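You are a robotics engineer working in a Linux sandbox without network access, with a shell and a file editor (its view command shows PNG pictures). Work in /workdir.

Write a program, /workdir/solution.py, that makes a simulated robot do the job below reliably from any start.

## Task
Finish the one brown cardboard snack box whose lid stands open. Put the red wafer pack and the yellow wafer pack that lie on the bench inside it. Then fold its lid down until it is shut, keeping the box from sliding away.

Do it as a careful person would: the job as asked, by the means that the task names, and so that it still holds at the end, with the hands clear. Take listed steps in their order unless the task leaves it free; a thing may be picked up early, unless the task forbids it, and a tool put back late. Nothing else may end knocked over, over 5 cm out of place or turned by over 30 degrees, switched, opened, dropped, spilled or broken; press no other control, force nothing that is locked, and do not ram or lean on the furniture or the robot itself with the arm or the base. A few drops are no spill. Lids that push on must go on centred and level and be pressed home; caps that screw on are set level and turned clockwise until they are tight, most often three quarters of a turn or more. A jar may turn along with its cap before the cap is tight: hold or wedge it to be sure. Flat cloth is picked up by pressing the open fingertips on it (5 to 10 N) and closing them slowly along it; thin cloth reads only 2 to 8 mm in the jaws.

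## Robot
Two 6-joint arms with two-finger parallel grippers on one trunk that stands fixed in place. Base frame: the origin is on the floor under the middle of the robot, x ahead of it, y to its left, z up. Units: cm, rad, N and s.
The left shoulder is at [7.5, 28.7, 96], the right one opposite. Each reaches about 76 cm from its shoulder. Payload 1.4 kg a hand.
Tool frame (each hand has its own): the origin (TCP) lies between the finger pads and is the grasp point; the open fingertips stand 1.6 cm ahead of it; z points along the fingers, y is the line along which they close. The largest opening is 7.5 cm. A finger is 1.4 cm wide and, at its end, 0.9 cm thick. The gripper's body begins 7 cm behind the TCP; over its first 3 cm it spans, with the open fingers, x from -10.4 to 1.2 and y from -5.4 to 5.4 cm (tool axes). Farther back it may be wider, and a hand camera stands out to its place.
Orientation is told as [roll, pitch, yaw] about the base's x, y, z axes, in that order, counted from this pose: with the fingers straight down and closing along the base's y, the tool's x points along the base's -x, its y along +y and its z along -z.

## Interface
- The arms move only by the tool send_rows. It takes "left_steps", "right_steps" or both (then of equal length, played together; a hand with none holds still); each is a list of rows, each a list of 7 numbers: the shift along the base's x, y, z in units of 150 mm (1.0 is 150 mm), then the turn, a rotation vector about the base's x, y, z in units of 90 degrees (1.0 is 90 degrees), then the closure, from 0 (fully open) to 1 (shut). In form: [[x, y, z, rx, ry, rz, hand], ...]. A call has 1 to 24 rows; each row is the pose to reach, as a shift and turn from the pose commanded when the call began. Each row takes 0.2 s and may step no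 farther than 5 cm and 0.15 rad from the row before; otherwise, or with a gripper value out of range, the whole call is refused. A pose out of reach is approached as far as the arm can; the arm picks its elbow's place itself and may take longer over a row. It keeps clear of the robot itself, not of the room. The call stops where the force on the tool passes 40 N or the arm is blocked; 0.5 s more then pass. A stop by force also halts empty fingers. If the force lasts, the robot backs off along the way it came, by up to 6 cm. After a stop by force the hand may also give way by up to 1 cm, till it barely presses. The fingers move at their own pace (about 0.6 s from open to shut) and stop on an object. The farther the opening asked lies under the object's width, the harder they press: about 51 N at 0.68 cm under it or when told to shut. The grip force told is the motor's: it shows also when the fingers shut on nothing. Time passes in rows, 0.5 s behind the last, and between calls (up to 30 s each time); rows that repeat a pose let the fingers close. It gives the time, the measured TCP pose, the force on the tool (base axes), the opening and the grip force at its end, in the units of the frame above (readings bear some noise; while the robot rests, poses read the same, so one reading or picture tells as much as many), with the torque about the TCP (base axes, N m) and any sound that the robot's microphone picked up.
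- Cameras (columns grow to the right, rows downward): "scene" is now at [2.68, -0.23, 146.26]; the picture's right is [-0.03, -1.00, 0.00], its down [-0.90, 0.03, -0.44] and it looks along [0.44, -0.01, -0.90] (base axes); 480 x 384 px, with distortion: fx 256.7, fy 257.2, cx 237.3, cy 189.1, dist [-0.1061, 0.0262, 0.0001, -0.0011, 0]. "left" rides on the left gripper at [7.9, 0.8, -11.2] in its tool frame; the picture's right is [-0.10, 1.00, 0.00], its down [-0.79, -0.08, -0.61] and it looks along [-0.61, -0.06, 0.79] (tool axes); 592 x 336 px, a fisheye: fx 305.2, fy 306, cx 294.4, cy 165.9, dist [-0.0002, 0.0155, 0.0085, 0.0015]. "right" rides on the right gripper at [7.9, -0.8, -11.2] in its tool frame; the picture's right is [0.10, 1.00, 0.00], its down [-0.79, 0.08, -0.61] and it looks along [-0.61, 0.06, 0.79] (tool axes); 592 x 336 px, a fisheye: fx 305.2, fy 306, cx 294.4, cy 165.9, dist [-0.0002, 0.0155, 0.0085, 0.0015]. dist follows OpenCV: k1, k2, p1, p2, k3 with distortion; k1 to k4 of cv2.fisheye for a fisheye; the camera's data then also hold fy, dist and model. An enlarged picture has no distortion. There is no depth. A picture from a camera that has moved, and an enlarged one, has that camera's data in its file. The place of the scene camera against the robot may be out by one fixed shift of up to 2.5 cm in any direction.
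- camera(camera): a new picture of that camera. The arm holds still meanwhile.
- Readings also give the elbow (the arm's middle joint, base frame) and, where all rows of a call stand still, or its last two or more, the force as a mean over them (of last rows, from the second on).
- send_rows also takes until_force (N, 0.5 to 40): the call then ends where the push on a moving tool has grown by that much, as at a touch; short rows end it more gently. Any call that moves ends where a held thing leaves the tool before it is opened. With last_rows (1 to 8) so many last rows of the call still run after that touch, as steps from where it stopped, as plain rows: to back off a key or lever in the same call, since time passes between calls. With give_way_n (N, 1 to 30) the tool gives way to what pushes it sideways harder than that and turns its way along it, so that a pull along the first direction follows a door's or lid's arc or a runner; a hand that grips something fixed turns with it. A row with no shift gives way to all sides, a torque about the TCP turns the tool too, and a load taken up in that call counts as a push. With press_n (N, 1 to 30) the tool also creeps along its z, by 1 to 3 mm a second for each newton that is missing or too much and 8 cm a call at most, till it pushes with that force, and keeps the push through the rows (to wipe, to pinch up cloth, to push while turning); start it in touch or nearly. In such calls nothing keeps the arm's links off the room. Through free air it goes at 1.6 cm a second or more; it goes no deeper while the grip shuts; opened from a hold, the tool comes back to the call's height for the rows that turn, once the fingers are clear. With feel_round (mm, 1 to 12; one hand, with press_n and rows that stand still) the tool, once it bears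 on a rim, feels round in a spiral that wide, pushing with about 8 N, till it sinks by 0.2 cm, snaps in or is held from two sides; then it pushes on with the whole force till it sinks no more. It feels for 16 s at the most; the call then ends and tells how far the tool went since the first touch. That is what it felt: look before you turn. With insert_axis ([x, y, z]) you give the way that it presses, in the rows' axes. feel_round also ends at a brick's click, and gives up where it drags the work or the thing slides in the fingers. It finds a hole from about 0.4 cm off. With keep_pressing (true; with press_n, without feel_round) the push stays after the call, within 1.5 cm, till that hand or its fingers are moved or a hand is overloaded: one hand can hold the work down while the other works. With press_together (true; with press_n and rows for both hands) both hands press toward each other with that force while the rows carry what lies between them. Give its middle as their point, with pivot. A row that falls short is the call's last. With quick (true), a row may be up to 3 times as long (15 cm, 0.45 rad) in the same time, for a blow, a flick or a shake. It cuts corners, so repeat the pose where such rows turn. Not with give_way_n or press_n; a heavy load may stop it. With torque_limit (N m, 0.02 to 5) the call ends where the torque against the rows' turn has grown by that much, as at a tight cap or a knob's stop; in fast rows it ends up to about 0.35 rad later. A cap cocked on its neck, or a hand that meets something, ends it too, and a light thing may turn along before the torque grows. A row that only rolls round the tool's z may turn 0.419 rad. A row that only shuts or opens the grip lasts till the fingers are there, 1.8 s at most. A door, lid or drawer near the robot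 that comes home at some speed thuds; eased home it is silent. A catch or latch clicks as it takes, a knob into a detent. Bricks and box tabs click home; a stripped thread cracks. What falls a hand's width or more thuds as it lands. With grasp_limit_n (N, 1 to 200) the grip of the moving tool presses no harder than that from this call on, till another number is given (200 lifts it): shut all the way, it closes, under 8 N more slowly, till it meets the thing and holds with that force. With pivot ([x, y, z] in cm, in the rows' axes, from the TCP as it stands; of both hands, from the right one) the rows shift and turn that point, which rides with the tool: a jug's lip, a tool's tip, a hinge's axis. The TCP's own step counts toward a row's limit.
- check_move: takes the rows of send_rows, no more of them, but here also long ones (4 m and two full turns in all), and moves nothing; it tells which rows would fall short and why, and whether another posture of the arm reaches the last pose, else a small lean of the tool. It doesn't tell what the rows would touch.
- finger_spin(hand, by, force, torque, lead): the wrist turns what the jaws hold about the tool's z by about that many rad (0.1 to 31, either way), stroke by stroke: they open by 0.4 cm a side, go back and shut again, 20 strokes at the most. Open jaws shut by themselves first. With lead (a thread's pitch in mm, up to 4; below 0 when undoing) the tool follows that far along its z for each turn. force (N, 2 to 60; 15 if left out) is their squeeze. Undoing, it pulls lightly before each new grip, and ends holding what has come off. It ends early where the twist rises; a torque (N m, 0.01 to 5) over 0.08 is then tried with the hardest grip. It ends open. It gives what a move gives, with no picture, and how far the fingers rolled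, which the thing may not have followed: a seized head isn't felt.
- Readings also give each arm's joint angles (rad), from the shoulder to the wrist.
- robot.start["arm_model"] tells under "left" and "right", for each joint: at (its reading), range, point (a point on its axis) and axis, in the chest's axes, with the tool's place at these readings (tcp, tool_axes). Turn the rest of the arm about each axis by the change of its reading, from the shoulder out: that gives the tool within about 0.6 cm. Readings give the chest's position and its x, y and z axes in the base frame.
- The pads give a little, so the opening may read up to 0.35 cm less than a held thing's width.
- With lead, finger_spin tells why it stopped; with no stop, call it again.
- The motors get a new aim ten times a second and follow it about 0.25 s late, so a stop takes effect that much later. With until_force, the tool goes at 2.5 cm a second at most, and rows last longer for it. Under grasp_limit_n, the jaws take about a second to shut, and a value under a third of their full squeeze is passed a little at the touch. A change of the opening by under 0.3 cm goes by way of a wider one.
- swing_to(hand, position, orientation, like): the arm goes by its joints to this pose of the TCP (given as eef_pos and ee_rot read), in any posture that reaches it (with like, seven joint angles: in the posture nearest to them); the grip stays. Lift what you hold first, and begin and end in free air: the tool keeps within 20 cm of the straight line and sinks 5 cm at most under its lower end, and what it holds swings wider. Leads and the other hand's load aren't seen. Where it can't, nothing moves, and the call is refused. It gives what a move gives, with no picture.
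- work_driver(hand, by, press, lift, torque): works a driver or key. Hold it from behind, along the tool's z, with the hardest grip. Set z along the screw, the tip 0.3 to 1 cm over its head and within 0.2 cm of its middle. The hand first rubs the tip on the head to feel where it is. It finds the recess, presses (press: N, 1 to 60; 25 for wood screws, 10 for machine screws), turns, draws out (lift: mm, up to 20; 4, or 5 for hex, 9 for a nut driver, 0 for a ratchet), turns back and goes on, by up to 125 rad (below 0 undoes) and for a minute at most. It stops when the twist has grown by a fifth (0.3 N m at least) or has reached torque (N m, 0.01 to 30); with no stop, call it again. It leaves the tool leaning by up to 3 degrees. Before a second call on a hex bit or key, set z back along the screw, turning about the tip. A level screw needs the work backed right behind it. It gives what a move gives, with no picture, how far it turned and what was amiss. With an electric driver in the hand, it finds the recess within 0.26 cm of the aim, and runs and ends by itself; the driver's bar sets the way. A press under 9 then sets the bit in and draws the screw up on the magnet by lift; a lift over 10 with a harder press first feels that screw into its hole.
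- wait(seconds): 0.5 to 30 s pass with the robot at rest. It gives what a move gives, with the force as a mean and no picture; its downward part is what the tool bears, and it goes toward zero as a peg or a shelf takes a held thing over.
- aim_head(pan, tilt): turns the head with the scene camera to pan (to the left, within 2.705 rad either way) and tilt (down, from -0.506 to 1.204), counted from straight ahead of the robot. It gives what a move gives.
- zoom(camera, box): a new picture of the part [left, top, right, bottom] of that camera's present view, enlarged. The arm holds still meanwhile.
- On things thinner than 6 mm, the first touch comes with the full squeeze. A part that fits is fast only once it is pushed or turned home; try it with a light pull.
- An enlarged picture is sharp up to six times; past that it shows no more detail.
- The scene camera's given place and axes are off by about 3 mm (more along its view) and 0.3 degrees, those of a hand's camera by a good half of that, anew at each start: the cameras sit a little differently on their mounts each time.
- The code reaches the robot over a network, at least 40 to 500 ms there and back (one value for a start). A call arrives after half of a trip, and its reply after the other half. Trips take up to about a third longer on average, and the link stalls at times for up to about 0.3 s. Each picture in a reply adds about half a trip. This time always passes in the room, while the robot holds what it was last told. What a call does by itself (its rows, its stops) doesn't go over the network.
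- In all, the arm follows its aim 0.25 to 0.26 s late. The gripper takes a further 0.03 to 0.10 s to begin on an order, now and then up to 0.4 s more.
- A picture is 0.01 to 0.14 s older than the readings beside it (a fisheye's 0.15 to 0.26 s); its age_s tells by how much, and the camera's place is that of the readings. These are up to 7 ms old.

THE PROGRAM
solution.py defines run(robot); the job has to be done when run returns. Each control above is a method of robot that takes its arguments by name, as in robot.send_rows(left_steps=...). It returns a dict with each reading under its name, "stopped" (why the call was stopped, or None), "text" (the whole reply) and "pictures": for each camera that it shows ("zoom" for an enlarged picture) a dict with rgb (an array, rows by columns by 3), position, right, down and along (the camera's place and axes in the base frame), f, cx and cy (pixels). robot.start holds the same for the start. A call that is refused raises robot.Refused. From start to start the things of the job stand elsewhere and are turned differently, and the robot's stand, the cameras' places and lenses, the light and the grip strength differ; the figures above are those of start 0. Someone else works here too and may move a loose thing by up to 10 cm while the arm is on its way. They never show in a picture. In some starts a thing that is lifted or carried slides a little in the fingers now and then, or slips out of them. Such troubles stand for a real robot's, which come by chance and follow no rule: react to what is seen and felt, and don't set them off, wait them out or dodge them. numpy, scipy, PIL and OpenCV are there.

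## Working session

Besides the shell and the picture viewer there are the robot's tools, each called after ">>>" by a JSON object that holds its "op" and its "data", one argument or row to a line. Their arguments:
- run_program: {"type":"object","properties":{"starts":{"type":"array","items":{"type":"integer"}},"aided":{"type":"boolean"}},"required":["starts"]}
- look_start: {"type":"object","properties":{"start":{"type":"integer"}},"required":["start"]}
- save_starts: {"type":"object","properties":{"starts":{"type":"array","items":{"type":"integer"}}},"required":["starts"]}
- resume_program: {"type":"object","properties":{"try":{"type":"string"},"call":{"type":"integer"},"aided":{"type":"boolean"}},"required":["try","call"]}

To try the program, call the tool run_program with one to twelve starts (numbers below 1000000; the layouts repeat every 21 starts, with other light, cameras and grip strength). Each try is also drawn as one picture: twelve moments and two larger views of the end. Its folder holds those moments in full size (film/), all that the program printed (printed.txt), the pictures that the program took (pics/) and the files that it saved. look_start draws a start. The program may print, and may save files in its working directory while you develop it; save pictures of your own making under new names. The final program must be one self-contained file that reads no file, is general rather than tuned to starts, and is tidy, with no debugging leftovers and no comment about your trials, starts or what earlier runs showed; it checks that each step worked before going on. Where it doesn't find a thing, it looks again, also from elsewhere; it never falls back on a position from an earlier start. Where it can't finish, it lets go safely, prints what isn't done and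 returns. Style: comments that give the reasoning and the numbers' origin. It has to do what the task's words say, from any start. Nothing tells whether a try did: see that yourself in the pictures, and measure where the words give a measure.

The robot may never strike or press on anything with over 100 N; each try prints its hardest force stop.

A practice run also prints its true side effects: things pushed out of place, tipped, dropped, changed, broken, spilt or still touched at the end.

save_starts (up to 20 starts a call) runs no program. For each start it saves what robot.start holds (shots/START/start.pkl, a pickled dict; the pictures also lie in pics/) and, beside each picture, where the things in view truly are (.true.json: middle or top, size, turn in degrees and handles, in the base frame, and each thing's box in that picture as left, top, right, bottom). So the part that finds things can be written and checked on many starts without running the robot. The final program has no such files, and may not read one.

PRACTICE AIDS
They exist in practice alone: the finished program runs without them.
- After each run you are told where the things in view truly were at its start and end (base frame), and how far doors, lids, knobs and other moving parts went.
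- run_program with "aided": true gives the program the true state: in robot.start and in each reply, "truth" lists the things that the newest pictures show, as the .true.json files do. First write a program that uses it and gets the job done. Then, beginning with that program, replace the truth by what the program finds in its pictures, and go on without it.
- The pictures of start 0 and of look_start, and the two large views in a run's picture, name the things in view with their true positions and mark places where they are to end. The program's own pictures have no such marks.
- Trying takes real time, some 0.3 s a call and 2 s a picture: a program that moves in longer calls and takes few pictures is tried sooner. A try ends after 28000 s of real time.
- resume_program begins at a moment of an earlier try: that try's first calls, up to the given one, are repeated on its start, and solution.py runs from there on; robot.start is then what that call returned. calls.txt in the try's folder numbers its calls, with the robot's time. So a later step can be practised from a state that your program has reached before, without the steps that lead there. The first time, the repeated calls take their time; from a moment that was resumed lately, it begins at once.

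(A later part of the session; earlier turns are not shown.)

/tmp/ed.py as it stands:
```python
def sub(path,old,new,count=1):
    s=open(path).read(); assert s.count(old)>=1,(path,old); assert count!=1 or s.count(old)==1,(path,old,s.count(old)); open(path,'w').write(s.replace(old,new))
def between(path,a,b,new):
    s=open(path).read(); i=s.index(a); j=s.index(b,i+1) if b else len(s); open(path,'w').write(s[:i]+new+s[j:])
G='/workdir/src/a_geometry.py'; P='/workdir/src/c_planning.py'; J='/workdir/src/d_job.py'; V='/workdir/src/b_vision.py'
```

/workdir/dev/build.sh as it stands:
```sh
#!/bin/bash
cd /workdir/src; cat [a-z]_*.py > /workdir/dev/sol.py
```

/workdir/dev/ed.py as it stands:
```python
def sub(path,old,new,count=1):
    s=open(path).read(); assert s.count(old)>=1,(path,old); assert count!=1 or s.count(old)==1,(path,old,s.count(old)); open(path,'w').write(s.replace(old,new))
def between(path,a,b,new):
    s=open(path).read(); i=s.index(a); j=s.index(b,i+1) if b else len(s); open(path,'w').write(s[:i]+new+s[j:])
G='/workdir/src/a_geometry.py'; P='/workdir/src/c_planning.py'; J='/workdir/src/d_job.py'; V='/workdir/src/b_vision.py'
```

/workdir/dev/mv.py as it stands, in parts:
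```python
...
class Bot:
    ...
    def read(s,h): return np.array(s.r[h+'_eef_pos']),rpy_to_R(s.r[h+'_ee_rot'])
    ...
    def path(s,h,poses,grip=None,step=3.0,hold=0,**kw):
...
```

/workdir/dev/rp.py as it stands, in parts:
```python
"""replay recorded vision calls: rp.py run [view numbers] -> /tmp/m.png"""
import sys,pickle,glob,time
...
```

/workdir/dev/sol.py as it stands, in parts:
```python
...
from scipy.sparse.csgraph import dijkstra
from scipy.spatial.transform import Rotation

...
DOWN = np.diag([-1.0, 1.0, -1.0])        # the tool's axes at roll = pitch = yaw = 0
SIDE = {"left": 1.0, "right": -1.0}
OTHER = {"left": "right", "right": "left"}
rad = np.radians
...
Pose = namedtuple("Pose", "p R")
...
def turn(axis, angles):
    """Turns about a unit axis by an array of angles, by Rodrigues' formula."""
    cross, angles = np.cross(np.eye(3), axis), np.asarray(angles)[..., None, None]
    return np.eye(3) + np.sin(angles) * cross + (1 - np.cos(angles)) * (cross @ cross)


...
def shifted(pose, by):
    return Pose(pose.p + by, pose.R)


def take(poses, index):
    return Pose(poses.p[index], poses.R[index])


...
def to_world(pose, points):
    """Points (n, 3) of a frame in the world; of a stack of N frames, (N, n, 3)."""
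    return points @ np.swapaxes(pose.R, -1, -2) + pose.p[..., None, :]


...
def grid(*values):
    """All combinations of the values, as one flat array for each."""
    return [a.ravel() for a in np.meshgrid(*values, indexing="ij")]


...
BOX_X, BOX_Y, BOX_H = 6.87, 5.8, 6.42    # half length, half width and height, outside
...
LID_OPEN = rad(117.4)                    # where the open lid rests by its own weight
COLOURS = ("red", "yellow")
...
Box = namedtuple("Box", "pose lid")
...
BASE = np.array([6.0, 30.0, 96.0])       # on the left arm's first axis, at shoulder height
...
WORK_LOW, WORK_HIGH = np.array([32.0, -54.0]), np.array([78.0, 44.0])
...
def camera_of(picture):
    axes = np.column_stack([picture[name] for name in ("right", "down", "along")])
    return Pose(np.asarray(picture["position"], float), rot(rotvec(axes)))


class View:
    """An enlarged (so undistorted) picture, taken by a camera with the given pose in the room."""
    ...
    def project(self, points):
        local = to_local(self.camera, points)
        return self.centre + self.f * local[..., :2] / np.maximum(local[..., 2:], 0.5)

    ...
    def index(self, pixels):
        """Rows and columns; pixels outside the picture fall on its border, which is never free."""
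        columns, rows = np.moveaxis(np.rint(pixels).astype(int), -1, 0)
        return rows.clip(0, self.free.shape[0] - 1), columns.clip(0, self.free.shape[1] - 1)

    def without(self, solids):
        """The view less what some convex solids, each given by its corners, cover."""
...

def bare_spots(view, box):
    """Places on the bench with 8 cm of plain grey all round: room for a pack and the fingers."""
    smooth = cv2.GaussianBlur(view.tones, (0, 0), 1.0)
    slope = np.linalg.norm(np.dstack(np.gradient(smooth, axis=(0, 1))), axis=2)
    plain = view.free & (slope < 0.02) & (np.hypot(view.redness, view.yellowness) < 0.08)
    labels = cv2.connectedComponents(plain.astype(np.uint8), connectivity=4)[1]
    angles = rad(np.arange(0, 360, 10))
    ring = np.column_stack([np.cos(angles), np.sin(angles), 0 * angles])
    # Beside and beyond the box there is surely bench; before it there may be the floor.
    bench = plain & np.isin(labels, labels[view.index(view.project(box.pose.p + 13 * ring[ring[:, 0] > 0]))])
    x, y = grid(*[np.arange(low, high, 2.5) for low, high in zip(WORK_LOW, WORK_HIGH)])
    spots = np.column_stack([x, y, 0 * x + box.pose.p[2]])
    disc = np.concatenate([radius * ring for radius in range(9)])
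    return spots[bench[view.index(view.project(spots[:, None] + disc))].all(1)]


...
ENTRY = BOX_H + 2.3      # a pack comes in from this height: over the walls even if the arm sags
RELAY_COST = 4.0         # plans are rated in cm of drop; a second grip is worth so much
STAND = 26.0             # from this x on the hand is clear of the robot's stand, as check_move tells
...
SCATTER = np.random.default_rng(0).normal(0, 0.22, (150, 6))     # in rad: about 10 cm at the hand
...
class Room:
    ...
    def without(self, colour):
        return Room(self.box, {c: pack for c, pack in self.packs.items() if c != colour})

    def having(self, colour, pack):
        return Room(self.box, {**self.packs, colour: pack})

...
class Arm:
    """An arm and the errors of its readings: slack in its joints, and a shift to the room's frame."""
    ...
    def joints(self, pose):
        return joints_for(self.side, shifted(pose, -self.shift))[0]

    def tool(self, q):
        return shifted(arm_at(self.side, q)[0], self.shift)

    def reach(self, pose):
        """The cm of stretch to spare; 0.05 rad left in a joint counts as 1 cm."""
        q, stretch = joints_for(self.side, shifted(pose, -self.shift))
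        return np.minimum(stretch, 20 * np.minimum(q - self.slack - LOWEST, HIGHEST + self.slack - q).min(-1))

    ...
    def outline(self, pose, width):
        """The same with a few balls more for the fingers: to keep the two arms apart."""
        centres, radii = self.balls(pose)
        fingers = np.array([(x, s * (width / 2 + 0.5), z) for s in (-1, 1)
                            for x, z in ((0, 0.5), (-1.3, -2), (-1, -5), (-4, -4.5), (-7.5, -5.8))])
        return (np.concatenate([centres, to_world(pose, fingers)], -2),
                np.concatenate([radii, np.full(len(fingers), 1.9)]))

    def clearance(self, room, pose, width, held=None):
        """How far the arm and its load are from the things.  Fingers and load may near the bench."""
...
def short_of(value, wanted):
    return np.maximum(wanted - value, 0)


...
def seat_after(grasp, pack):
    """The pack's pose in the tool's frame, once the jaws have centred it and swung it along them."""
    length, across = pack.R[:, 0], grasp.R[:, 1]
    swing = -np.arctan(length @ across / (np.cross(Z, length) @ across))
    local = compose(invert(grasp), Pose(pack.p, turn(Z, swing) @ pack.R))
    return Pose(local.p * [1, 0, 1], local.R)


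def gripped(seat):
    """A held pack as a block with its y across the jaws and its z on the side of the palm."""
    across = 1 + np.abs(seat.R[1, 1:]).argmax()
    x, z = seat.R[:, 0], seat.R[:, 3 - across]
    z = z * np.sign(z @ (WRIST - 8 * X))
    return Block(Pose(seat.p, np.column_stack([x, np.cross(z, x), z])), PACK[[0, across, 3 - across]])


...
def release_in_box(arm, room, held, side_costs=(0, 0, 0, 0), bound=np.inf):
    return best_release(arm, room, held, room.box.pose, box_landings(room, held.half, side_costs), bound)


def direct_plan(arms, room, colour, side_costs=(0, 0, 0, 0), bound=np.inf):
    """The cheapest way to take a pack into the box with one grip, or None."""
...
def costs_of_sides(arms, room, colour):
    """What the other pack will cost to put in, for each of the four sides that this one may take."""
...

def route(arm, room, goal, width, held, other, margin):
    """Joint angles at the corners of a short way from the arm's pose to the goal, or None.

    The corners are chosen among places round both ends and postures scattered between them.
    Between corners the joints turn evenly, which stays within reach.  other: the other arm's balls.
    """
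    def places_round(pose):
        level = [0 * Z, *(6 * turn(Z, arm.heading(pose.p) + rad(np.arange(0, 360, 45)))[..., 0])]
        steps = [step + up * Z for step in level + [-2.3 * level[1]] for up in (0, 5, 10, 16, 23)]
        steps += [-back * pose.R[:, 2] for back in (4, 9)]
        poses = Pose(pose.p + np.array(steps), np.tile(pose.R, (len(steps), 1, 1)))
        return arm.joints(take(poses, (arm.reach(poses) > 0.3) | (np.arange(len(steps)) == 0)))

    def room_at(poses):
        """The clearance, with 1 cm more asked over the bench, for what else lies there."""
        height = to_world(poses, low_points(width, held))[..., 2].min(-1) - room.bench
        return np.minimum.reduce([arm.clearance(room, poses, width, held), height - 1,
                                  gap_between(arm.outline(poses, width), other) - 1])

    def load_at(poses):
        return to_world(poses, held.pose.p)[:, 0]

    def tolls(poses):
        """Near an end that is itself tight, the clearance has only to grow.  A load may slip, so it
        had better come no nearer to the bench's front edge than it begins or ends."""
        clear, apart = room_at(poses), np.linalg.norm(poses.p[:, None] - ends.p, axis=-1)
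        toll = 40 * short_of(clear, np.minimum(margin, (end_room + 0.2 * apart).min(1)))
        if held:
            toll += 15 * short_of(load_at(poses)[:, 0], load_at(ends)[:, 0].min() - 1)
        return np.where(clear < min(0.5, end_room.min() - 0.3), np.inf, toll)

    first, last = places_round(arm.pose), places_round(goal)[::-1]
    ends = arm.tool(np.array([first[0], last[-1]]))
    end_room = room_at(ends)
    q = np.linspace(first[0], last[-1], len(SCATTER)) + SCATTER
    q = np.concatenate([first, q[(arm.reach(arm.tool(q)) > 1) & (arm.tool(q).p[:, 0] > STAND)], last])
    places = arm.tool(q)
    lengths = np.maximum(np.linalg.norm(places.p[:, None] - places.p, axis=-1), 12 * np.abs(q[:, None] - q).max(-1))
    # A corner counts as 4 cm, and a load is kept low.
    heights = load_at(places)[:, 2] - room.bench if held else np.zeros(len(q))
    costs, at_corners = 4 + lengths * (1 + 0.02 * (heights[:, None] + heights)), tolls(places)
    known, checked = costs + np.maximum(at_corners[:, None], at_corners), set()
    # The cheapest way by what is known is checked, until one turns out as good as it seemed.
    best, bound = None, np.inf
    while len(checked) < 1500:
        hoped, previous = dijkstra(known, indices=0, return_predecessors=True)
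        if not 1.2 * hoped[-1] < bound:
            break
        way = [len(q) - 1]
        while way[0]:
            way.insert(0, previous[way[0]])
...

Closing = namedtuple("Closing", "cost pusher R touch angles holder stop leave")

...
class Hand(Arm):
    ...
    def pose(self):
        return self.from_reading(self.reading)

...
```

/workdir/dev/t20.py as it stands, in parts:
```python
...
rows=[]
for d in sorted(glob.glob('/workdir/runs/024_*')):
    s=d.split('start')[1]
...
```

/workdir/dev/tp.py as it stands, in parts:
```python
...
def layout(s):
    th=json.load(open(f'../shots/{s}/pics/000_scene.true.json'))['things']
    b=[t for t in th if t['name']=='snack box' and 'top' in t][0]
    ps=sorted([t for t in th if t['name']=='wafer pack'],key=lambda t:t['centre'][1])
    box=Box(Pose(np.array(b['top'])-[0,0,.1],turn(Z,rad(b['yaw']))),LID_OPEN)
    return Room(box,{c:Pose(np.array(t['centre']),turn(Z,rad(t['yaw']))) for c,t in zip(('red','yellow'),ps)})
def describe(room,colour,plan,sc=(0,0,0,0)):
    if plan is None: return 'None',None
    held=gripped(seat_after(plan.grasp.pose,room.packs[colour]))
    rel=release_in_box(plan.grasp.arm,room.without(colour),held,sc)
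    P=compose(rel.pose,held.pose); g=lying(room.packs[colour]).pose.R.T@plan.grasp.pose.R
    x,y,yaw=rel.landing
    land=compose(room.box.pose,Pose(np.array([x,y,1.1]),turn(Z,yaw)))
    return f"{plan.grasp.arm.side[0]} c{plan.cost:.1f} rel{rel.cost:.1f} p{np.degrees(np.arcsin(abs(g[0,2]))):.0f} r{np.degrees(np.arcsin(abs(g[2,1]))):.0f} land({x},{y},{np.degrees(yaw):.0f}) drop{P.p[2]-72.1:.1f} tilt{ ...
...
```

>>> {"op": "run_program", "data": {
  "starts": [50,71,92,113],
  "aided": true
}}

```text
start 50: the program ran to its end; ended at 88 s after 40 calls; force stops 0; side effects: none; picture: runs/027_start50/film.png
truly, at the start (base frame, cm): wafer pack middle [57.4, -29.8, 72.0], turned 57.0 degrees; snack box top [51.1, -1.1, 71.1], turned -15.0 degrees; wafer pack middle [52.1, 26.2, 72.0], turned -69.0 degrees; lid middle [53.3, 7.0, 83.8], turned to 117.4 degrees (shut 0.0, open 115.0); snack box middle [51.1, -1.1, 74.2], turned -15.0 degrees
truly, at the end (base frame, cm): wafer pack middle [47.7, -14.3, 72.0], turned 74.0 degrees; snack box top [51.1, -1.1, 71.1], turned -15.0 degrees; wafer pack middle [52.1, 26.2, 72.0], turned -69.0 degrees; lid middle [53.3, 7.0, 83.8], turned to 117.4 degrees (shut 0.0, open 115.0); snack box middle [51.1, -1.1, 74.2], turned -15.0 degrees; mobile phone middle [75.3, -10.0, 71.5], turned -20.0 degrees; left front corner flap tab middle [83.4, -13.4, 74.1], turned to -0.0 degrees (shut 0.0, open 60.0); left front corner flap middle [85.0, -11.8, 74.2], turned to 3.6 degrees (shut 0.0, open 90.0); left front corner flap middle [85.2, -11.3, 74.0], turned to 1.1 degrees (shut 0.0, open 90.0); front wall middle [85.0, -21.3, 73.9], turned to 0.0 degrees (shut 0.0, open 90.0); front wall middle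 [85.0, -21.8, 74.0], turned to 0.0 degrees (shut 0.0, open 90.0); left side wall front tab middle [89.8, -10.1, 74.2], turned to -0.0 degrees (shut 0.0, open 60.0)
truly, parts that move: lid turns from 0 (shut) to 115 (open) degrees: 117.4 at the start, 117.4 to 117.4 on the way, 117.4 at the end; left front corner flap turns from 0 (shut) to 90 (open) degrees: 3.6 at the start, 3.6 to 3.6 on the way, 3.6 at the end; left front corner flap turns from 0 (shut) to 90 (open) degrees: 1.1 at the start, 1.1 to 1.1 on the way, 1.1 at the end; left front corner flap tab turns from 0 (shut) to 60 (open) degrees: -0 at the start, -0 to -0 on the way, -0 at the end; right front corner flap turns from 0 (shut) to 90 (open) degrees: 0 at the start, 0 to 0 on the way, 0 at the end; front wall turns from 0 (shut) to 90 (open) degrees: 0 at the start, 0 to 0 on the way, 0 at the end; right side wall turns from 0 (shut) to 90 (open) degrees: 0 at the start, 0 to 0 on the way, 0 at the end; left side wall turns from 0 (shut) to 90 (open) degrees: 2.5 at the start, 2.2 to 2.5 on the way, 2.2 at the end
f(*a,**k)
           ~^^^^^^^^
  File "/workdir/dev/sol.py", line 1808, in stow
    if not self.put_in_box(hand, side_costs):
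           ~~~~~~~~~~~~~~~^^^^^^^^^^^^^^^^^^
  File "/workdir/dev/wrap.py", line 34, in g
    try: r=f(*a,**k)
           ~^^^^^^^^
  File "/workdir/dev/sol.py", line 1760, in put_in_box
    self.let_go(hand, release)
    ~~~~~~~~~~~^^^^^^^^^^^^^^^
  File "/workdir/dev/wrap.py", line 125, in lg
    if sc.get('stop'): j.robot.wait(seconds=1); raise ValueError('test over')
                                                ^^^^^^^^^^^^^^^^^^^^^^^^^^^^^
ValueError: test over

start 71: the program ran to its end; ended at 87 s after 43 calls; force stops 0; side effects: none; picture: runs/027_start71/film.png
truly, at the start (base frame, cm): wafer pack middle [57.4, -29.8, 72.0], turned 57.0 degrees; snack box top [51.1, -1.1, 71.1], turned -15.0 degrees; wafer pack middle [52.1, 26.2, 72.0], turned -69.0 degrees; lid middle [53.3, 7.0, 83.8], turned to 117.4 degrees (shut 0.0, open 115.0); snack box middle [51.1, -1.1, 74.2], turned -15.0 degrees
truly, at the end (base frame, cm): wafer pack middle [47.7, -13.8, 72.0], turned 71.0 degrees; snack box top [51.1, -1.1, 71.1], turned -15.0 degrees; wafer pack middle [52.1, 26.2, 72.0], turned -69.0 degrees; lid middle [53.3, 7.0, 83.8], turned to 117.4 degrees (shut 0.0, open 115.0); snack box middle [51.1, -1.1, 74.2], turned -15.0 degrees; mobile phone middle [75.3, -10.0, 71.5], turned -20.0 degrees; left front corner flap tab middle [83.4, -13.4, 74.1], turned to -0.0 degrees (shut 0.0, open 60.0); left front corner flap middle [85.0, -11.8, 74.2], turned to 3.6 degrees (shut 0.0, open 90.0); left front corner flap middle [85.2, -11.3, 74.0], turned to 1.1 degrees (shut 0.0, open 90.0); front wall middle [85.0, -21.3, 73.9], turned to 0.0 degrees (shut 0.0, open 90.0); front wall middle [85.0, -21.8, 74.0], turned to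 0.0 degrees (shut 0.0, open 90.0); left side wall front tab middle [89.8, -10.1, 74.2], turned to -0.0 degrees (shut 0.0, open 60.0)
truly, parts that move: lid turns from 0 (shut) to 115 (open) degrees: 117.4 at the start, 117.4 to 117.4 on the way, 117.4 at the end; left front corner flap turns from 0 (shut) to 90 (open) degrees: 3.6 at the start, 3.6 to 3.6 on the way, 3.6 at the end; left front corner flap tab turns from 0 (shut) to 60 (open) degrees: -0 at the start, -0 to -0 on the way, -0 at the end; left front corner flap turns from 0 (shut) to 90 (open) degrees: 3.6 at the start, 3.6 to 3.6 on the way, 3.6 at the end; left front corner flap turns from 0 (shut) to 90 (open) degrees: 1.1 at the start, 1.1 to 1.1 on the way, 1.1 at the end; right front corner flap turns from 0 (shut) to 90 (open) degrees: 0 at the start, 0 to 0 on the way, 0 at the end; front wall turns from 0 (shut) to 90 (open) degrees: 0 at the start, 0 to 0 on the way, 0 at the end; right side wall turns from 0 (shut) to 90 (open) degrees: 0 at the start, 0 to 0 on the way, 0 at the end
f(*a,**k)
           ~^^^^^^^^
  File "/workdir/dev/sol.py", line 1808, in stow
    if not self.put_in_box(hand, side_costs):
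           ~~~~~~~~~~~~~~~^^^^^^^^^^^^^^^^^^
  File "/workdir/dev/wrap.py", line 34, in g
    try: r=f(*a,**k)
           ~^^^^^^^^
  File "/workdir/dev/sol.py", line 1760, in put_in_box
    self.let_go(hand, release)
    ~~~~~~~~~~~^^^^^^^^^^^^^^^
  File "/workdir/dev/wrap.py", line 125, in lg
    if sc.get('stop'): j.robot.wait(seconds=1); raise ValueError('test over')
                                                ^^^^^^^^^^^^^^^^^^^^^^^^^^^^^
ValueError: test over

start 92: the program ran to its end; ended at 73 s after 31 calls; force stops 0; side effects: wafer was dropped, not set down; picture: runs/027_start92/film.png
truly, at the start (base frame, cm): wafer pack middle [57.4, -29.8, 72.0], turned 57.0 degrees; snack box top [51.1, -1.1, 71.1], turned -15.0 degrees; wafer pack middle [52.1, 26.2, 72.0], turned -69.0 degrees; lid middle [53.3, 7.0, 83.8], turned to 117.4 degrees (shut 0.0, open 115.0); snack box middle [51.1, -1.1, 74.2], turned -15.0 degrees
truly, at the end (base frame, cm): wafer pack middle [47.2, -14.5, 72.0], turned 74.0 degrees; snack box top [51.1, -1.1, 71.1], turned -15.0 degrees; wafer pack middle [52.1, 26.2, 72.0], turned -69.0 degrees; lid middle [53.3, 7.0, 83.8], turned to 117.4 degrees (shut 0.0, open 115.0); snack box middle [51.1, -1.1, 74.2], turned -15.0 degrees; mobile phone middle [75.3, -10.0, 71.5], turned -20.0 degrees; left front corner flap tab middle [83.4, -13.4, 74.1], turned to -0.0 degrees (shut 0.0, open 60.0); left front corner flap middle [85.0, -11.8, 74.2], turned to 3.6 degrees (shut 0.0, open 90.0); left front corner flap middle [85.2, -11.3, 74.0], turned to 1.1 degrees (shut 0.0, open 90.0); front wall middle [85.0, -21.3, 73.9], turned to 0.0 degrees (shut 0.0, open 90.0); front wall middle [85.0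, -21.8, 74.0], turned to 0.0 degrees (shut 0.0, open 90.0)
truly, parts that move: lid turns from 0 (shut) to 115 (open) degrees: 117.4 at the start, 117.4 to 117.4 on the way, 117.4 at the end; left front corner flap turns from 0 (shut) to 90 (open) degrees: 3.6 at the start, 3.6 to 3.6 on the way, 3.6 at the end; left front corner flap tab turns from 0 (shut) to 60 (open) degrees: -0 at the start, -0 to -0 on the way, -0 at the end; left front corner flap turns from 0 (shut) to 90 (open) degrees: 3.6 at the start, 3.6 to 3.6 on the way, 3.6 at the end; left front corner flap turns from 0 (shut) to 90 (open) degrees: 1.1 at the start, 1.1 to 1.1 on the way, 1.1 at the end; right front corner flap turns from 0 (shut) to 90 (open) degrees: 0 at the start, 0 to 0 on the way, 0 at the end; front wall turns from 0 (shut) to 90 (open) degrees: 0 at the start, 0 to 0 on the way, 0 at the end; right side wall turns from 0 (shut) to 90 (open) degrees: 0 at the start, 0 to 0 on the way, 0 at the end
f(*a,**k)
           ~^^^^^^^^
  File "/workdir/dev/sol.py", line 1808, in stow
    if not self.put_in_box(hand, side_costs):
           ~~~~~~~~~~~~~~~^^^^^^^^^^^^^^^^^^
  File "/workdir/dev/wrap.py", line 34, in g
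    try: r=f(*a,**k)
           ~^^^^^^^^
  File "/workdir/dev/sol.py", line 1760, in put_in_box
    self.let_go(hand, release)
    ~~~~~~~~~~~^^^^^^^^^^^^^^^
  File "/workdir/dev/wrap.py", line 125, in lg
    if sc.get('stop'): j.robot.wait(seconds=1); raise ValueError('test over')
                                                ^^^^^^^^^^^^^^^^^^^^^^^^^^^^^
ValueError: test over

start 113: the program ran to its end; ended at 78 s after 31 calls; force stops 0; side effects: none; picture: runs/027_start113/film.png
truly, at the start (base frame, cm): wafer pack middle [57.4, -29.8, 72.0], turned 57.0 degrees; snack box top [51.1, -1.1, 71.1], turned -15.0 degrees; wafer pack middle [52.1, 26.2, 72.0], turned -69.0 degrees; lid middle [53.3, 7.0, 83.8], turned to 117.4 degrees (shut 0.0, open 115.0); snack box middle [51.1, -1.1, 74.2], turned -15.0 degrees
truly, at the end (base frame, cm): wafer pack middle [47.2, -14.5, 72.0], turned 75.0 degrees; snack box top [51.1, -1.1, 71.1], turned -15.0 degrees; wafer pack middle [52.1, 26.2, 72.0], turned -69.0 degrees; lid middle [53.3, 7.0, 83.8], turned to 117.4 degrees (shut 0.0, open 115.0); snack box middle [51.1, -1.1, 74.2], turned -15.0 degrees; mobile phone middle [75.3, -10.0, 71.5], turned -20.0 degrees; left front corner flap tab middle [83.4, -13.4, 74.1], turned to -0.0 degrees (shut 0.0, open 60.0); left front corner flap middle [85.0, -11.8, 74.2], turned to 3.6 degrees (shut 0.0, open 90.0); left front corner flap middle [85.2, -11.3, 74.0], turned to 1.1 degrees (shut 0.0, open 90.0); front wall middle [85.0, -21.3, 73.9], turned to 0.0 degrees (shut 0.0, open 90.0); front wall middle [85.0, -21.8, 74.0], turned to 0.0 degrees (shut 0.0, open 90.0); left side wall front tab middle [89.8, -10.1, 74.2],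 turned to -0.0 degrees (shut 0.0, open 60.0)
truly, parts that move: lid turns from 0 (shut) to 115 (open) degrees: 117.4 at the start, 117.4 to 117.4 on the way, 117.4 at the end; left front corner flap turns from 0 (shut) to 90 (open) degrees: 3.6 at the start, 3.6 to 3.6 on the way, 3.6 at the end; left front corner flap turns from 0 (shut) to 90 (open) degrees: 1.1 at the start, 1.1 to 1.1 on the way, 1.1 at the end; left front corner flap tab turns from 0 (shut) to 60 (open) degrees: -0 at the start, -0 to -0 on the way, -0 at the end; right front corner flap turns from 0 (shut) to 90 (open) degrees: 0 at the start, 0 to 0 on the way, 0 at the end; front wall turns from 0 (shut) to 90 (open) degrees: 0 at the start, 0 to 0 on the way, 0 at the end; right side wall turns from 0 (shut) to 90 (open) degrees: 0 at the start, 0 to 0 on the way, 0 at the end; left side wall turns from 0 (shut) to 90 (open) degrees: 2.5 at the start, 2.2 to 2.5 on the way, 2.2 at the end
f(*a,**k)
           ~^^^^^^^^
  File "/workdir/dev/sol.py", line 1808, in stow
    if not self.put_in_box(hand, side_costs):
           ~~~~~~~~~~~~~~~^^^^^^^^^^^^^^^^^^
  File "/workdir/dev/wrap.py", line 34, in g
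    try: r=f(*a,**k)
           ~^^^^^^^^
  File "/workdir/dev/sol.py", line 1760, in put_in_box
    self.let_go(hand, release)
    ~~~~~~~~~~~^^^^^^^^^^^^^^^
  File "/workdir/dev/wrap.py", line 125, in lg
    if sc.get('stop'): j.robot.wait(seconds=1); raise ValueError('test over')
                                                ^^^^^^^^^^^^^^^^^^^^^^^^^^^^^
ValueError: test over
```

```bash
cd /workdir; grep -E "drop at|carry" runs/027*/log.txt | cut -c1-200
```

```text
runs/027_start113/log.txt:     carry: highest 12.2 length 33 least x 51
runs/027_start113/log.txt:     carry: highest 13.5 length 14 least x 49
runs/027_start113/log.txt:     drop at [ -0.07 -14.1   13.08] length along [ 0.    1.   -0.02]
runs/027_start50/log.txt:     carry: highest 13.8 length 36 least x 50
runs/027_start50/log.txt:     carry: highest 16.7 length 15 least x 48
runs/027_start50/log.txt:     drop at [ -0.12 -13.91  16.28] length along [-0.    1.   -0.03]
runs/027_start71/log.txt:     carry: highest 12.6 length 28 least x 51
runs/027_start71/log.txt:     carry: highest 10.6 length 0 least x 50
runs/027_start71/log.txt:     carry: highest 11.9 length 15 least x 48
runs/027_start71/log.txt:     drop at [  0.09 -13.84  10.28] length along [-0.    1.   -0.03]
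runs/027_start92/log.txt:     carry: highest 11.9 length 34 least x 49
runs/027_start92/log.txt:     carry: highest 20.3 length 16 least x 47
runs/027_start92/log.txt:     drop at [  0.1  -14.04  20.14] length along [ 0.01  1.   -0.02]
```

```bash
cd /workdir/dev; export OMP_NUM_THREADS=1 OPENBLAS_NUM_THREADS=1; cat > t23.py <<'E'
"""carry heights; plans are cached in /tmp/carry.pkl"""
from tp import *
import multiprocessing as mp,pickle,os
def cases(s):
    arms=[Arm('left'),Arm('right')]; room=layout(s); out=[]
    for colour in COLOURS:
        sc=costs_of_sides(arms,room,colour); p=direct_plan(arms,room,colour,sc)
        if not p: continue
        held=gripped(seat_after(p.grasp.pose,room.packs[colour])); r=room.without(colour)
        rel=release_in_box(p.grasp.arm,r,held,sc); out.append((s,colour,p.grasp.arm.side,r,shifted(p.grasp.pose,p.grasp.lift),rel.entry,held))
        room=room.having(colour,describe(room,colour,p,sc)[1])
    return out
def one(c):
    s,colour,side,room,start,entry,held=c; arm=Arm(side); arm.pose=start; o=Arm(OTHER[side]); t=time.time()
    q=route(arm,room,entry,4.0,held,o.outline(Pose(BASE*[1,SIDE[o.side],1]+[17,16*SIDE[o.side],4],DOWN),7.5),3.0)
    if q is None: return f'{s}{colour[0]} none'
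    n=len(q); q=np.concatenate([np.linspace(a,b,12) for a,b in zip(q,q[1:])]); T=arm.tool(q); p=to_world(T,held.pose.p)[:,0]
    return f"{s}{colour[0]}:h{p[:,2].max()-71:.0f},l{np.linalg.norm(np.diff(p,axis=0),axis=1).sum():.0f},x{p[:,0].min():.0f},c{arm.clearance(room,T,4.0,held).min():.1f},t{time.time()-t:.0f}"
if __name__=='__main__':
    with mp.Pool(2) as pool:
        if not os.path.exists('/tmp/carry.pkl'): pickle.dump(sum(pool.map(cases,range(21),1),[]),open('/tmp/carry.pkl','wb'))
        print('  '.join(pool.map(one,pickle.load(open('/tmp/carry.pkl','rb')),1)))
E
rm -f /tmp/carry.pkl; time timeout 570 python3 t23.py
```

```text
0r:h21,l47,x49,c2.0,t3  0y:h12,l35,x45,c1.7,t0  1r:h26,l50,x44,c1.5,t2  1y:h14,l22,x58,c1.3,t1  2r:h26,l47,x43,c1.5,t4  2y:h15,l34,x42,c1.3,t1  3r:h14,l30,x60,c1.3,t0  3y:h33,l67,x49,c1.5,t2  4r:h24,l44,x48,c1.5,t2  4y:h16,l30,x49,c1.5,t1  5r:h25,l67,x49,c1.5,t3  5y:h15,l29,x48,c1.3,t0  6r:h14,l30,x56,c1.3,t0  6y:h28,l52,x54,c1.4,t2  7r:h26,l57,x42,c1.5,t3  7y:h11,l27,x46,c1.1,t1  8r:h11,l33,x49,c1.5,t0  8y:h25,l63,x52,c1.0,t2  9r:h27,l68,x59,c1.6,t3  9y:h14,l23,x59,c1.6,t0  10r:h28,l55,x51,c1.2,t2  10y:h11,l22,x57,c1.4,t0  11r:h17,l31,x43,c1.5,t0  11y:h18,l41,x45,c2.1,t4  12r:h27,l62,x55,c1.4,t6  12y:h12,l30,x48,c0.8,t0  13r:h26,l49,x51,c1.5,t4  13y:h11,l38,x41,c1.3,t0  14r:h12,l25,x46,c1.5,t0  14y:h27,l67,x51,c1.5,t1  15r:h27,l51,x46,c1.5,t2  15y:h20,l47,x46,c1.3,t3  16r:h15,l35,x52,c1.5,t0  16y:h21,l54,x51,c1.1,t1  17y:h11,l20,x60,c1.5,t0  18r:h20,l45,x56,c2.3,t1  18y:h13,l26,x52,c1.3,t1  19r:h26,l58,x51,c1.5,t3  19y:h15,l39,x51,c1.3,t1  20r:h20,l40,x43,c1.5,t2  20y:h20,l35,x52,c0.7,t1
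real	2m46.139s
user	5m15.445s
sys	0m7.212s
```

```bash
cd /workdir; grep -l "held thing left" runs/*/printed.txt; grep -H "held thing left" runs/*/moves.txt | cut -c1-140; grep -B3 -A1 "!! stopped.*held thing" runs/019_start28/log.txt | cut -c1-200; cat runs/025_start102/calls.txt | sed -n 33,40p; python3 - <<'E'
import json
for n in (36,40): 
    d=json.load(open(f'/workdir/runs/025_start102/pics/{n:03d}_zoom.json')); print(n,d.get('position'))
E
```

```text
runs/016_start10/printed.txt
runs/019_start28/printed.txt
runs/025_start102/printed.txt
runs/026_start42/printed.txt
runs/026_start42/moves.txt:38 right 24 [-0.15  0.1   1.07  0.03  0.04  0.96  1.  ] [44.59 -3.72 96.88] [ 0.62  0.71  0.    0.89  1.24  1.64 
   < fetch  -> True  [2.8s]
   > put_in_box right [2.31 1.26 0.   0.  ]
        T pack [58.0, -29.0, 72.0] -18.0 0 box [43.3, -7.7, 71.1] -171.0 pack [48.1, 18.1, 72.0] -19.0 0 lid 117.3 
        !! stopped in row 13 (right hand): the held thing left the tool; the commanded pose is now the measured one ["right joints allow a turn about the tool's z of: [1.222, -2.793]", 'stopped in row
     ! travel the right arm was stopped (stopped in row 13 (right hand): the held thing left the tool; the commanded pose is now the measured one)
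33 88.7 s zoom
34 90.0 s zoom
35 109.3 s send_rows
36 109.8 s zoom
37 111.1 s zoom
38 114.1 s send_rows
39 115.4 s send_rows
40 116.7 s send_rows
36 [4.13, 0.01, 147.61]
40 [4.13, 0.01, 147.61]
```

```bash
cd /workdir/dev; export OMP_NUM_THREADS=1 OPENBLAS_NUM_THREADS=1; python3 - <<'E'
from ed import *
between(V,'def bare_spots(view, box):',None,'''class Surface:
    """The bench top as a view of it shows it.

    spots: places with 8 cm of plain grey all round, which is room for a pack and the fingers.
    """

    def __init__(self, view, box):
        def bare(places, radius):
            disc = np.concatenate([r * ring for r in range(radius + 1)])
            return places[bench[view.index(view.project(places[:, None] + disc))].all(1)]

        smooth = cv2.GaussianBlur(view.tones, (0, 0), 1.0)
        slope = np.linalg.norm(np.dstack(np.gradient(smooth, axis=(0, 1))), axis=2)
        plain = view.free & (slope < 0.02) & (np.hypot(view.redness, view.yellowness) < 0.08)
        labels = cv2.connectedComponents(plain.astype(np.uint8), connectivity=4)[1]
        ring = turn(Z, rad(np.arange(0, 360, 10)))[..., 0]
        # Beside and beyond the box there is surely bench; before it there may be the floor.
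        bench = plain & np.isin(labels, labels[view.index(view.project(box.pose.p + 13 * ring[ring[:, 0] > 0]))])
        places = np.column_stack(grid(*[np.arange(*span, 1.25) for span in zip(WORK_LOW, WORK_HIGH)], box.pose.p[2:]))
        self.spots = bare(places, 8)[::3]
        known = np.concatenate([bare(places, 1), box.pose.p + BOX_Y * ring])
        self.edges = ConvexHull(known[:, :2]).equations

    def inside(self, points):
        """How far points lie within the outline of all the bench that was seen."""
        return -(points[..., :2] @ self.edges[:, :2].T + self.edges[:, 2]).max(-1)
''')
sub(G,'from scipy.spatial.transform','from scipy.spatial import ConvexHull\nfrom scipy.spatial.transform')
E
bash build.sh; ls ../runs/024_start32/ | head; ls ../runs/024_start32/pics | head; cat > t24.py <<'E'
from sol import *
import glob,re,json,sys
ims=[]
for d in sorted(glob.glob('/workdir/runs/024_*')+glob.glob('/workdir/runs/019_*'))[:24]:
    L=open(d+'/log.txt').read(); m=re.search(r'bare_spots v(\d+) Box\(P\(\[([^\]]*)\].*?y(-?\d+)\)',L)
    n=m[1]; pic=json.load(open(f'{d}/pics/{n}_zoom.json')) if glob.glob(f'{d}/pics/{n}_zoom.json') else None
    if pic is None:
        n=f'{int(n)-1:03d}'; pic=json.load(open(f'{d}/pics/{n}_zoom.json'))
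    im=cv2.imread(f'{d}/pics/{n}_zoom.png'); pic['rgb']=im[...,::-1]
    v=View(pic,camera_of(pic)); box=Box(Pose(np.array(m[2].split(),float),turn(Z,rad(float(m[3])))),LID_OPEN)
    S=Surface(v,box); P=np.column_stack(grid(np.arange(25,85,.7),np.arange(-60,50,.7),[box.pose.p[2]])); ins=S.inside(P)
    im=im.copy()
    for p in v.project(P[np.abs(ins)<.4]): cv2.circle(im,tuple(np.int32(p)),2,(0,0,255),-1)
    for p in v.project(S.spots): cv2.circle(im,tuple(np.int32(p)),2,(0,160,0),-1)
    im=cv2.resize(im,(320,256),interpolation=cv2.INTER_AREA)[40:216]; cv2.putText(im,d[-7:],(3,14),0,.5,(255,0,0)); ims.append(im)
while len(ims)%4: ims.append(ims[0]*0)
cv2.imwrite('/tmp/m.png',np.vstack([np.hstack(ims[k:k+4]) for k in range(0,len(ims),4)]))
E
python3 t24.py
```

```text
calls.txt
film
film.png
log.txt
moves.txt
pics
printed.txt
rec.pkl
solution.py
v007.png
000_left.json
000_left.png
000_right.json
000_right.png
000_scene.json
000_scene.png
005_scene.json
005_scene.png
006_zoom.json
006_zoom.png
```

View /tmp/m.png

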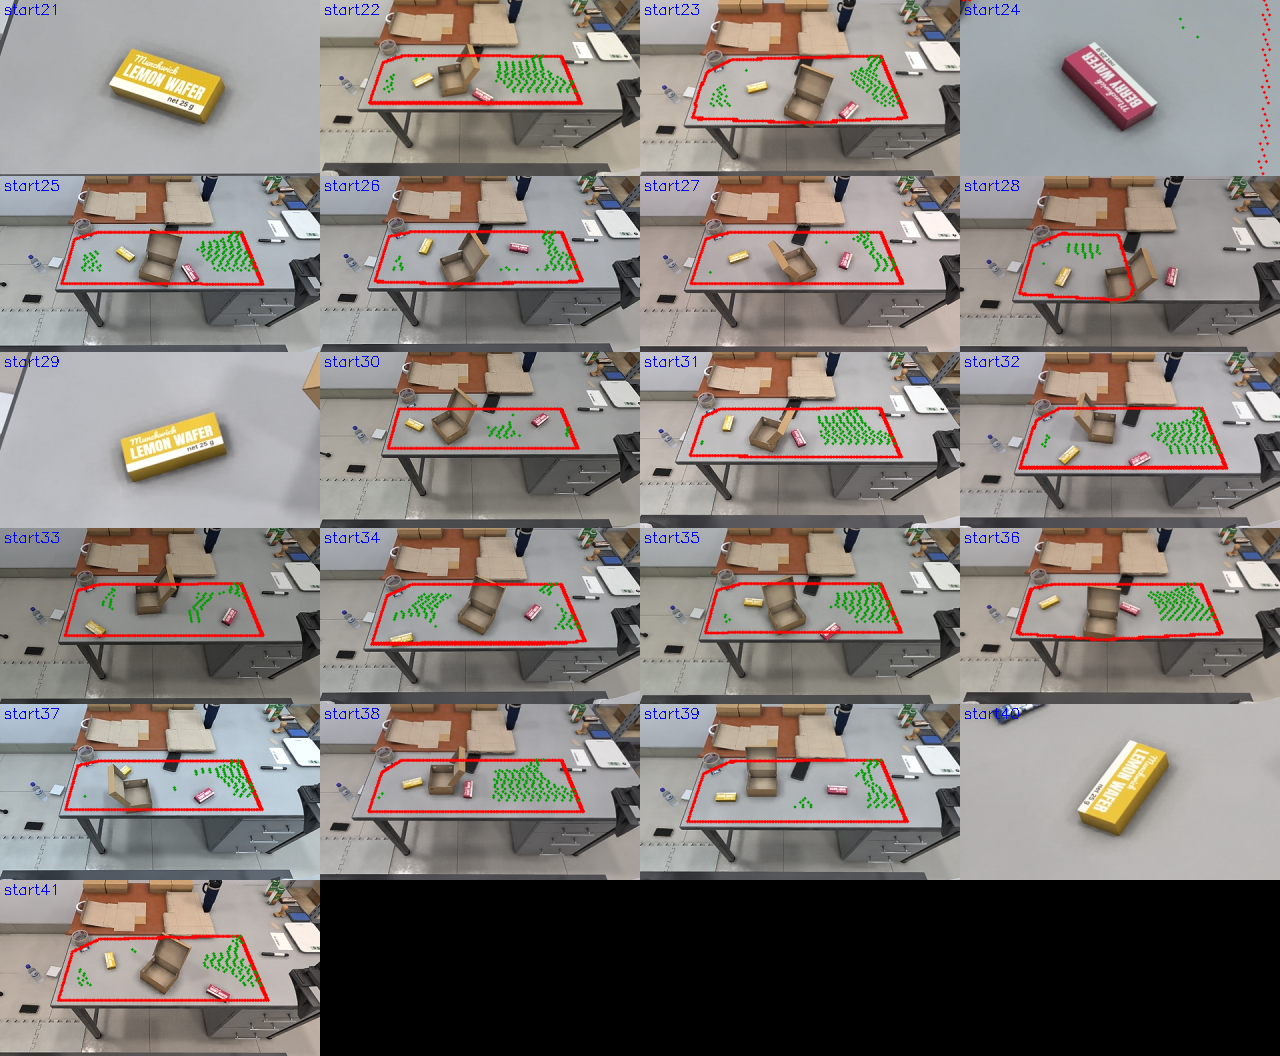

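```bash
cd /workdir; grep -B12 -A1 "!! stopped.*held thing" runs/019_start28/log.txt | grep -E "T pack|fetch|held" | cut -c1-150; grep -A8 "!! stopped.*held thing" runs/019_start28/log.txt | cut -c1-150 | tail -4;  grep -B8 -A1 "!! stopped.*held thing" runs/016_start10/log.txt | grep -E "T pack|fetch|held|travel" | cut -c1-150; cd dev; python3 - <<'E'
from ed import *
sub(P,'def route(arm, room, goal, width, held, other, margin):','def route(arm, room, surface, goal, width, held, other, margin):')
between(P,'    def tolls(poses):','    places = arm.tool(q)','''    def tolls(poses):
        """Near an end that is itself tight, the clearance has only to grow.  A load may slip, so it
        had better stay low, and either 4 cm within the bench or as far as it is at an end."""
        clear, apart = room_at(poses), np.linalg.norm(poses.p[:, None] - ends.p, axis=-1)
        toll = 40 * short_of(clear, np.minimum(margin, (end_room + 0.2 * apart).min(1)))
        if held:
            load = load_at(poses)
            toll += 25 * short_of(surface.inside(load), min(4, surface.inside(load_at(ends)).min() - 0.5))
            toll += 8 * short_of(room.bench + SAFE_FALL, load[:, 2])
        return np.where(clear < min(0.5, end_room.min() - 0.3), np.inf, toll)

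    first, last = places_round(arm.pose), places_round(goal)[::-1]
    ends = arm.tool(np.array([first[0], last[-1]]))
    end_room = room_at(ends)
    poses = arm.tool(np.linspace(first[0], last[-1], len(SCATTER)) + SCATTER)
    if held:                                            # more places, with the load low round the box
        ring = room.box.pose.p + (13 + 12 * np.abs(SCATTER[:, :1])) * turn(Z, 20 * SCATTER[:, 1])[..., 0]
        low = shifted(poses, ring + (ENTRY + 3 + 8 * SCATTER[:, 2:3]) * Z - load_at(poses))
        poses = Pose(*map(np.concatenate, zip(poses, low)))
    q = arm.joints(take(poses, (arm.reach(poses) > 1) & (poses.p[:, 0] > STAND)))
    q = np.concatenate([first, q, last])
''')
sub(P,'''RELAY_COST =''','''SAFE_FALL = 14.0         # a load that slips out from no higher than this comes to no harm
RELAY_COST =''')
s=open('t23.py').read()
s=s.replace("q=route(arm,room,entry,","q=route(arm,room,surf(s),entry,").replace("def one(c):","""import re,json,glob
def surf(s):
    S=Surface.__new__(Surface); S.edges=ConvexHull(np.array([[EDGE[s],-54],[EDGE[s],42],[74,42],[74,-54]])).equations; return S
EDGE=pickle.load(open('/tmp/edge.pkl','rb'))
def one(c):""").replace(",x{p[:,0].min():.0f}",",e{p[:,0].min()-EDGE[s]:.0f}")
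open('t23.py','w').write(s)
E
bash build.sh; export OMP_NUM_THREADS=1 OPENBLAS_NUM_THREADS=1; cat > t25.py <<'E'
from sol import *
from tp import layout
import glob,re,json,sys,pickle
E={}
for d in sorted(glob.glob('/workdir/runs/024_*')+glob.glob('/workdir/runs/019_*')):
    L=open(d+'/log.txt').read(); m=re.search(r'bare_spots v(\d+) Box\(P\(\[([^\]]*)\].*?y(-?\d+)\)',L); s=int(d.split('start')[1])%21
    pics=[(json.load(open(f)),f) for f in sorted(glob.glob(f'{d}/pics/*_zoom.json'))[:4]]
    pic,f=min(pics,key=lambda a:a[0]['f']); pic['rgb']=cv2.imread(f[:-4]+'png')[...,::-1]
    v=View(pic,camera_of(pic)); box=Box(Pose(np.array(m[2].split(),float),turn(Z,rad(float(m[3])))),LID_OPEN)
    S=Surface(v,box); xs=np.arange(25,70,.25); x=xs[(S.inside(box.pose.p*[0,1,1]+xs[:,None]*X)>0).argmax()]
    E[s]=x-box.pose.p[0]+layout(s).box.pose.p[0]
print({k:round(v) for k,v in sorted(E.items())}); pickle.dump(E,open('/tmp/edge.pkl','wb'))
E
python3 t25.py; time timeout 500 python3 t23.py
```

```text
        T pack [54.0, -26.0, 72.0] -38.0 0 box [43.3, -7.7, 71.1] -171.0 pack [48.1, 18.1, 72.0] -19.0 0 lid 117.3 
        T pack [52.6, -26.1, 75.6] -31.0 3 box [43.3, -7.7, 71.1] -171.0 pack [48.1, 18.1, 72.0] -19.0 0 lid 117.3 
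     - find_held v036 red P([ 0.3 -0.   1.5] z[-0.18  0.18 -0.97] y-180) -> Fit(0.99 n128 P([ 0.  -0.1  1.9] z[-0.14  0.1  -0.99] y-176))  [0.1s]
   < fetch  -> True  [2.8s]
        T pack [58.0, -29.0, 72.0] -18.0 0 box [43.3, -7.7, 71.1] -171.0 pack [48.1, 18.1, 72.0] -19.0 0 lid 117.3 
        !! stopped in row 13 (right hand): the held thing left the tool; the commanded pose is now the measured one ["right joints allow a turn about 
     ! travel the right arm was stopped (stopped in row 13 (right hand): the held thing left the tool; the commanded pose is now the measured one)
   - fit_nearby v038 -> Fit(0.70 n424 P([42.6 -7.1 71.8] z[ 0. -0.  1.] y-171))  [0.8s]
   - measure_box Box(P([42.6 -7.1 71.8] z[0. 0. 1.] y-171) lid 117.4) -> Box(P([42.6 -7.1 71.8] z[0. 0. 1.] y-171) lid 117.4)  [2.5s]
   - travel right P([ 22.1 -45.  100.7] z[-0.03  0.   -1.  ] y179) 4.00 -> None err [ 0.38 -0.27  0.01] 0.2 lead [0.  0.  0.4] w0.0 [0.2s]
   - fit_nearby v040 -> Fit(0.70 n424 P([42.6 -7.1 71.8] z[ 0. -0.  1.] y-171))  [0.8s]
     ! travel the left arm has no free way
      T pack [45.2, -1.3, 75.1] 27.0 2 box [55.5, 7.6, 71.1] 158.0 pack [63.7, 28.1, 72.0] -3.0 0 lid 117.4 
      T pack [32.2, -9.9, 1.0] 20.0 180 box [55.5, 7.6, 71.1] 158.0 pack [63.7, 28.1, 72.0] -3.0 0 lid 117.4 
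      !! stopped in row 9 (left hand): the held thing left the tool; the commanded pose is now the measured one ["left joints allow a turn about the t
   ! travel the left arm was stopped (stopped in row 9 (left hand): the held thing left the tool; the commanded pose is now the measured one)
{0: 41, 1: 46, 2: 38, 3: 50, 4: 45, 5: 44, 6: 45, 7: 38, 8: 45, 9: 51, 10: 45, 11: 40, 12: 45, 13: 40, 14: 46, 15: 42, 16: 45, 17: 45, 18: 40, 19: 46, 20: 40}
0r:h15,l52,e8,c2.0,t14  0y:h12,l35,e5,c1.7,t1  1r:h14,l43,e-1,c0.8,t4  1y:h13,l24,e7,c1.3,t1  2r none  2y:h13,l34,e4,c1.3,t1  3r:h14,l30,e10,c1.3,t0  3y:h12,l41,e-5,c0.5,t8  4r:h16,l32,e2,c0.9,t11  4y:h14,l26,e5,c1.5,t1  5r:h27,l62,e4,c0.9,t6  5y:h11,l28,e4,c1.3,t1  6r:h14,l29,e9,c1.3,t1  6y:h20,l57,e9,c1.4,t5  7r:h16,l72,e4,c0.9,t10  7y:h14,l29,e7,c1.3,t1  8r:h11,l32,e4,c1.5,t0  8y:h25,l73,e7,c1.0,t9  9r:h16,l59,e0,c0.9,t9  9y:h14,l23,e9,c1.6,t0  10r none  10y:h11,l22,e12,c1.4,t0  11r:h11,l27,e3,c1.5,t0  11y:h13,l48,e5,c2.1,t2  12r:h13,l66,e4,c1.0,t10  12y:h12,l30,e3,c0.8,t0  13r:h15,l43,e5,c1.1,t7  13y:h11,l38,e1,c1.3,t1  14r:h12,l25,e-0,c1.5,t0  14y:h15,l39,e2,c1.2,t4  15r:h19,l45,e3,c1.5,t7  15y:h14,l42,e4,c1.3,t4  16r:h10,l33,e6,c1.5,t0  16y:h19,l36,e6,c0.8,t5  17y:h11,l19,e15,c1.5,t0  18r:h12,l43,e9,c2.3,t1  18y:h13,l26,e12,c1.3,t1  19r none  19y:h12,l36,e4,c1.3,t1  20r:h15,l37,e3,c1.5,t3  20y:h13,l29,e9,c1.3,t1
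real	1m21.233s
user	2m37.255s
sys	0m1.271s
```

```bash
cd /workdir/dev; export OMP_NUM_THREADS=1 OPENBLAS_NUM_THREADS=1; python3 - <<'E'
from ed import *
between(P,'    # The cheapest way by what is known is checked','Closing = namedtuple','''    # The cheapest way by what is known is checked, until one turns out as good as it seemed.  Where
    # one does not, the middles of all legs from its corners are checked too.
    best, bound = None, np.inf
    while len(checked) < 3000:
        hoped, previous = dijkstra(known, indices=0, return_predecessors=True)
        if not 1.15 * hoped[-1] < bound:
            break
        way = [len(q) - 1]
        while way[0]:
            way.insert(0, previous[way[0]])
        for a, b in set(zip(way, way[1:])) - checked:
            checked |= {(a, b), (b, a)}
            between = arm.tool(np.linspace(q[a], q[b], 2 + int(lengths[a, b] / 1.8)))
            known[a, b] = known[b, a] = costs[a, b] + tolls(between).max()
        if known[way[:-1], way[1:]].sum() < bound:
            best, bound = q[way], known[way[:-1], way[1:]].sum()
        for a in set(way) - checked if 1.15 * hoped[-1] < bound else ():
            checked.add(a)
            known[a] = known[:, a] = np.maximum(known[a], costs[a] + tolls(arm.tool((q[a] + q) / 2)))
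    return best


''')
sub(P,'toll += 8 * short_of(room.bench + SAFE_FALL','toll += 5 * short_of(room.bench + SAFE_FALL')
sub(P,'toll = 40 * short_of(clear,','toll = 60 * short_of(clear,')
s=open('t23.py').read()
s=s.replace(",c{arm.clearance(room,T,4.0,held).min():.1f}",",c{arm.clearance(room,T,4.0,held)[np.minimum(*[np.linalg.norm(T.p-T.p[k],axis=1) for k in (0,-1)])>5].min():.1f},n{n}")
open('t23.py','w').write(s)
E
bash build.sh; time timeout 500 python3 t23.py
```

```text
0r:h16,l48,e8,c2.7,n4,t7  0y:h14,l36,e5,c3.7,n3,t4  1r:h14,l43,e-1,c0.8,n5,t4  1y:h13,l24,e7,c3.3,n3,t2  2r:h23,l44,e3,c2.3,n5,t10  2y:h15,l33,e4,c2.8,n4,t2  3r:h14,l30,e10,c3.3,n3,t1  3y:h26,l54,e-1,c1.9,n6,t4  4r:h24,l39,e3,c1.9,n5,t8  4y:h14,l26,e4,c3.0,n5,t1  5r:h25,l74,e4,c2.6,n4,t5  5y:h11,l28,e4,c2.6,n3,t1  6r:h14,l29,e9,c3.9,n3,t1  6y:h21,l57,e9,c2.6,n5,t5  7r:h20,l66,e4,c2.7,n5,t6  7y:h12,l29,e4,c2.6,n4,t4  8r:h11,l32,e4,c2.6,n3,t0  8y:h25,l73,e7,c2.5,n4,t3  9r:h27,l72,e7,c2.0,n4,t10  9y:h14,l23,e9,c3.9,n3,t0  10r:h23,l63,e4,c2.5,n5,t8  10y:h11,l22,e12,c2.6,n3,t1  11r:h11,l27,e3,c3.2,n3,t0  11y:h13,l50,e4,c2.9,n5,t4  12r:h13,l66,e3,c1.5,n5,t19  12y:h12,l30,e3,c3.3,n3,t1  13r:h15,l41,e3,c2.4,n5,t5  13y:h11,l38,e1,c2.9,n3,t4  14r:h12,l24,e-0,c2.7,n4,t1  14y:h20,l44,e2,c1.8,n5,t2  15r:h19,l46,e3,c2.3,n4,t4  15y:h15,l41,e4,c2.3,n4,t4  16r:h14,l34,e7,c3.0,n3,t1  16y:h21,l61,e4,c1.7,n5,t3  17y:h11,l19,e15,c2.8,n3,t0  18r:h12,l43,e9,c3.2,n3,t1  18y:h13,l26,e12,c2.8,n4,t1  19r:h26,l55,e5,c2.1,n5,t9  19y:h12,l36,e4,c2.3,n4,t2  20r:h16,l38,e3,c2.7,n5,t4  20y:h14,l29,e10,c2.5,n4,t3
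real	1m18.281s
user	2m16.997s
sys	0m16.296s
```

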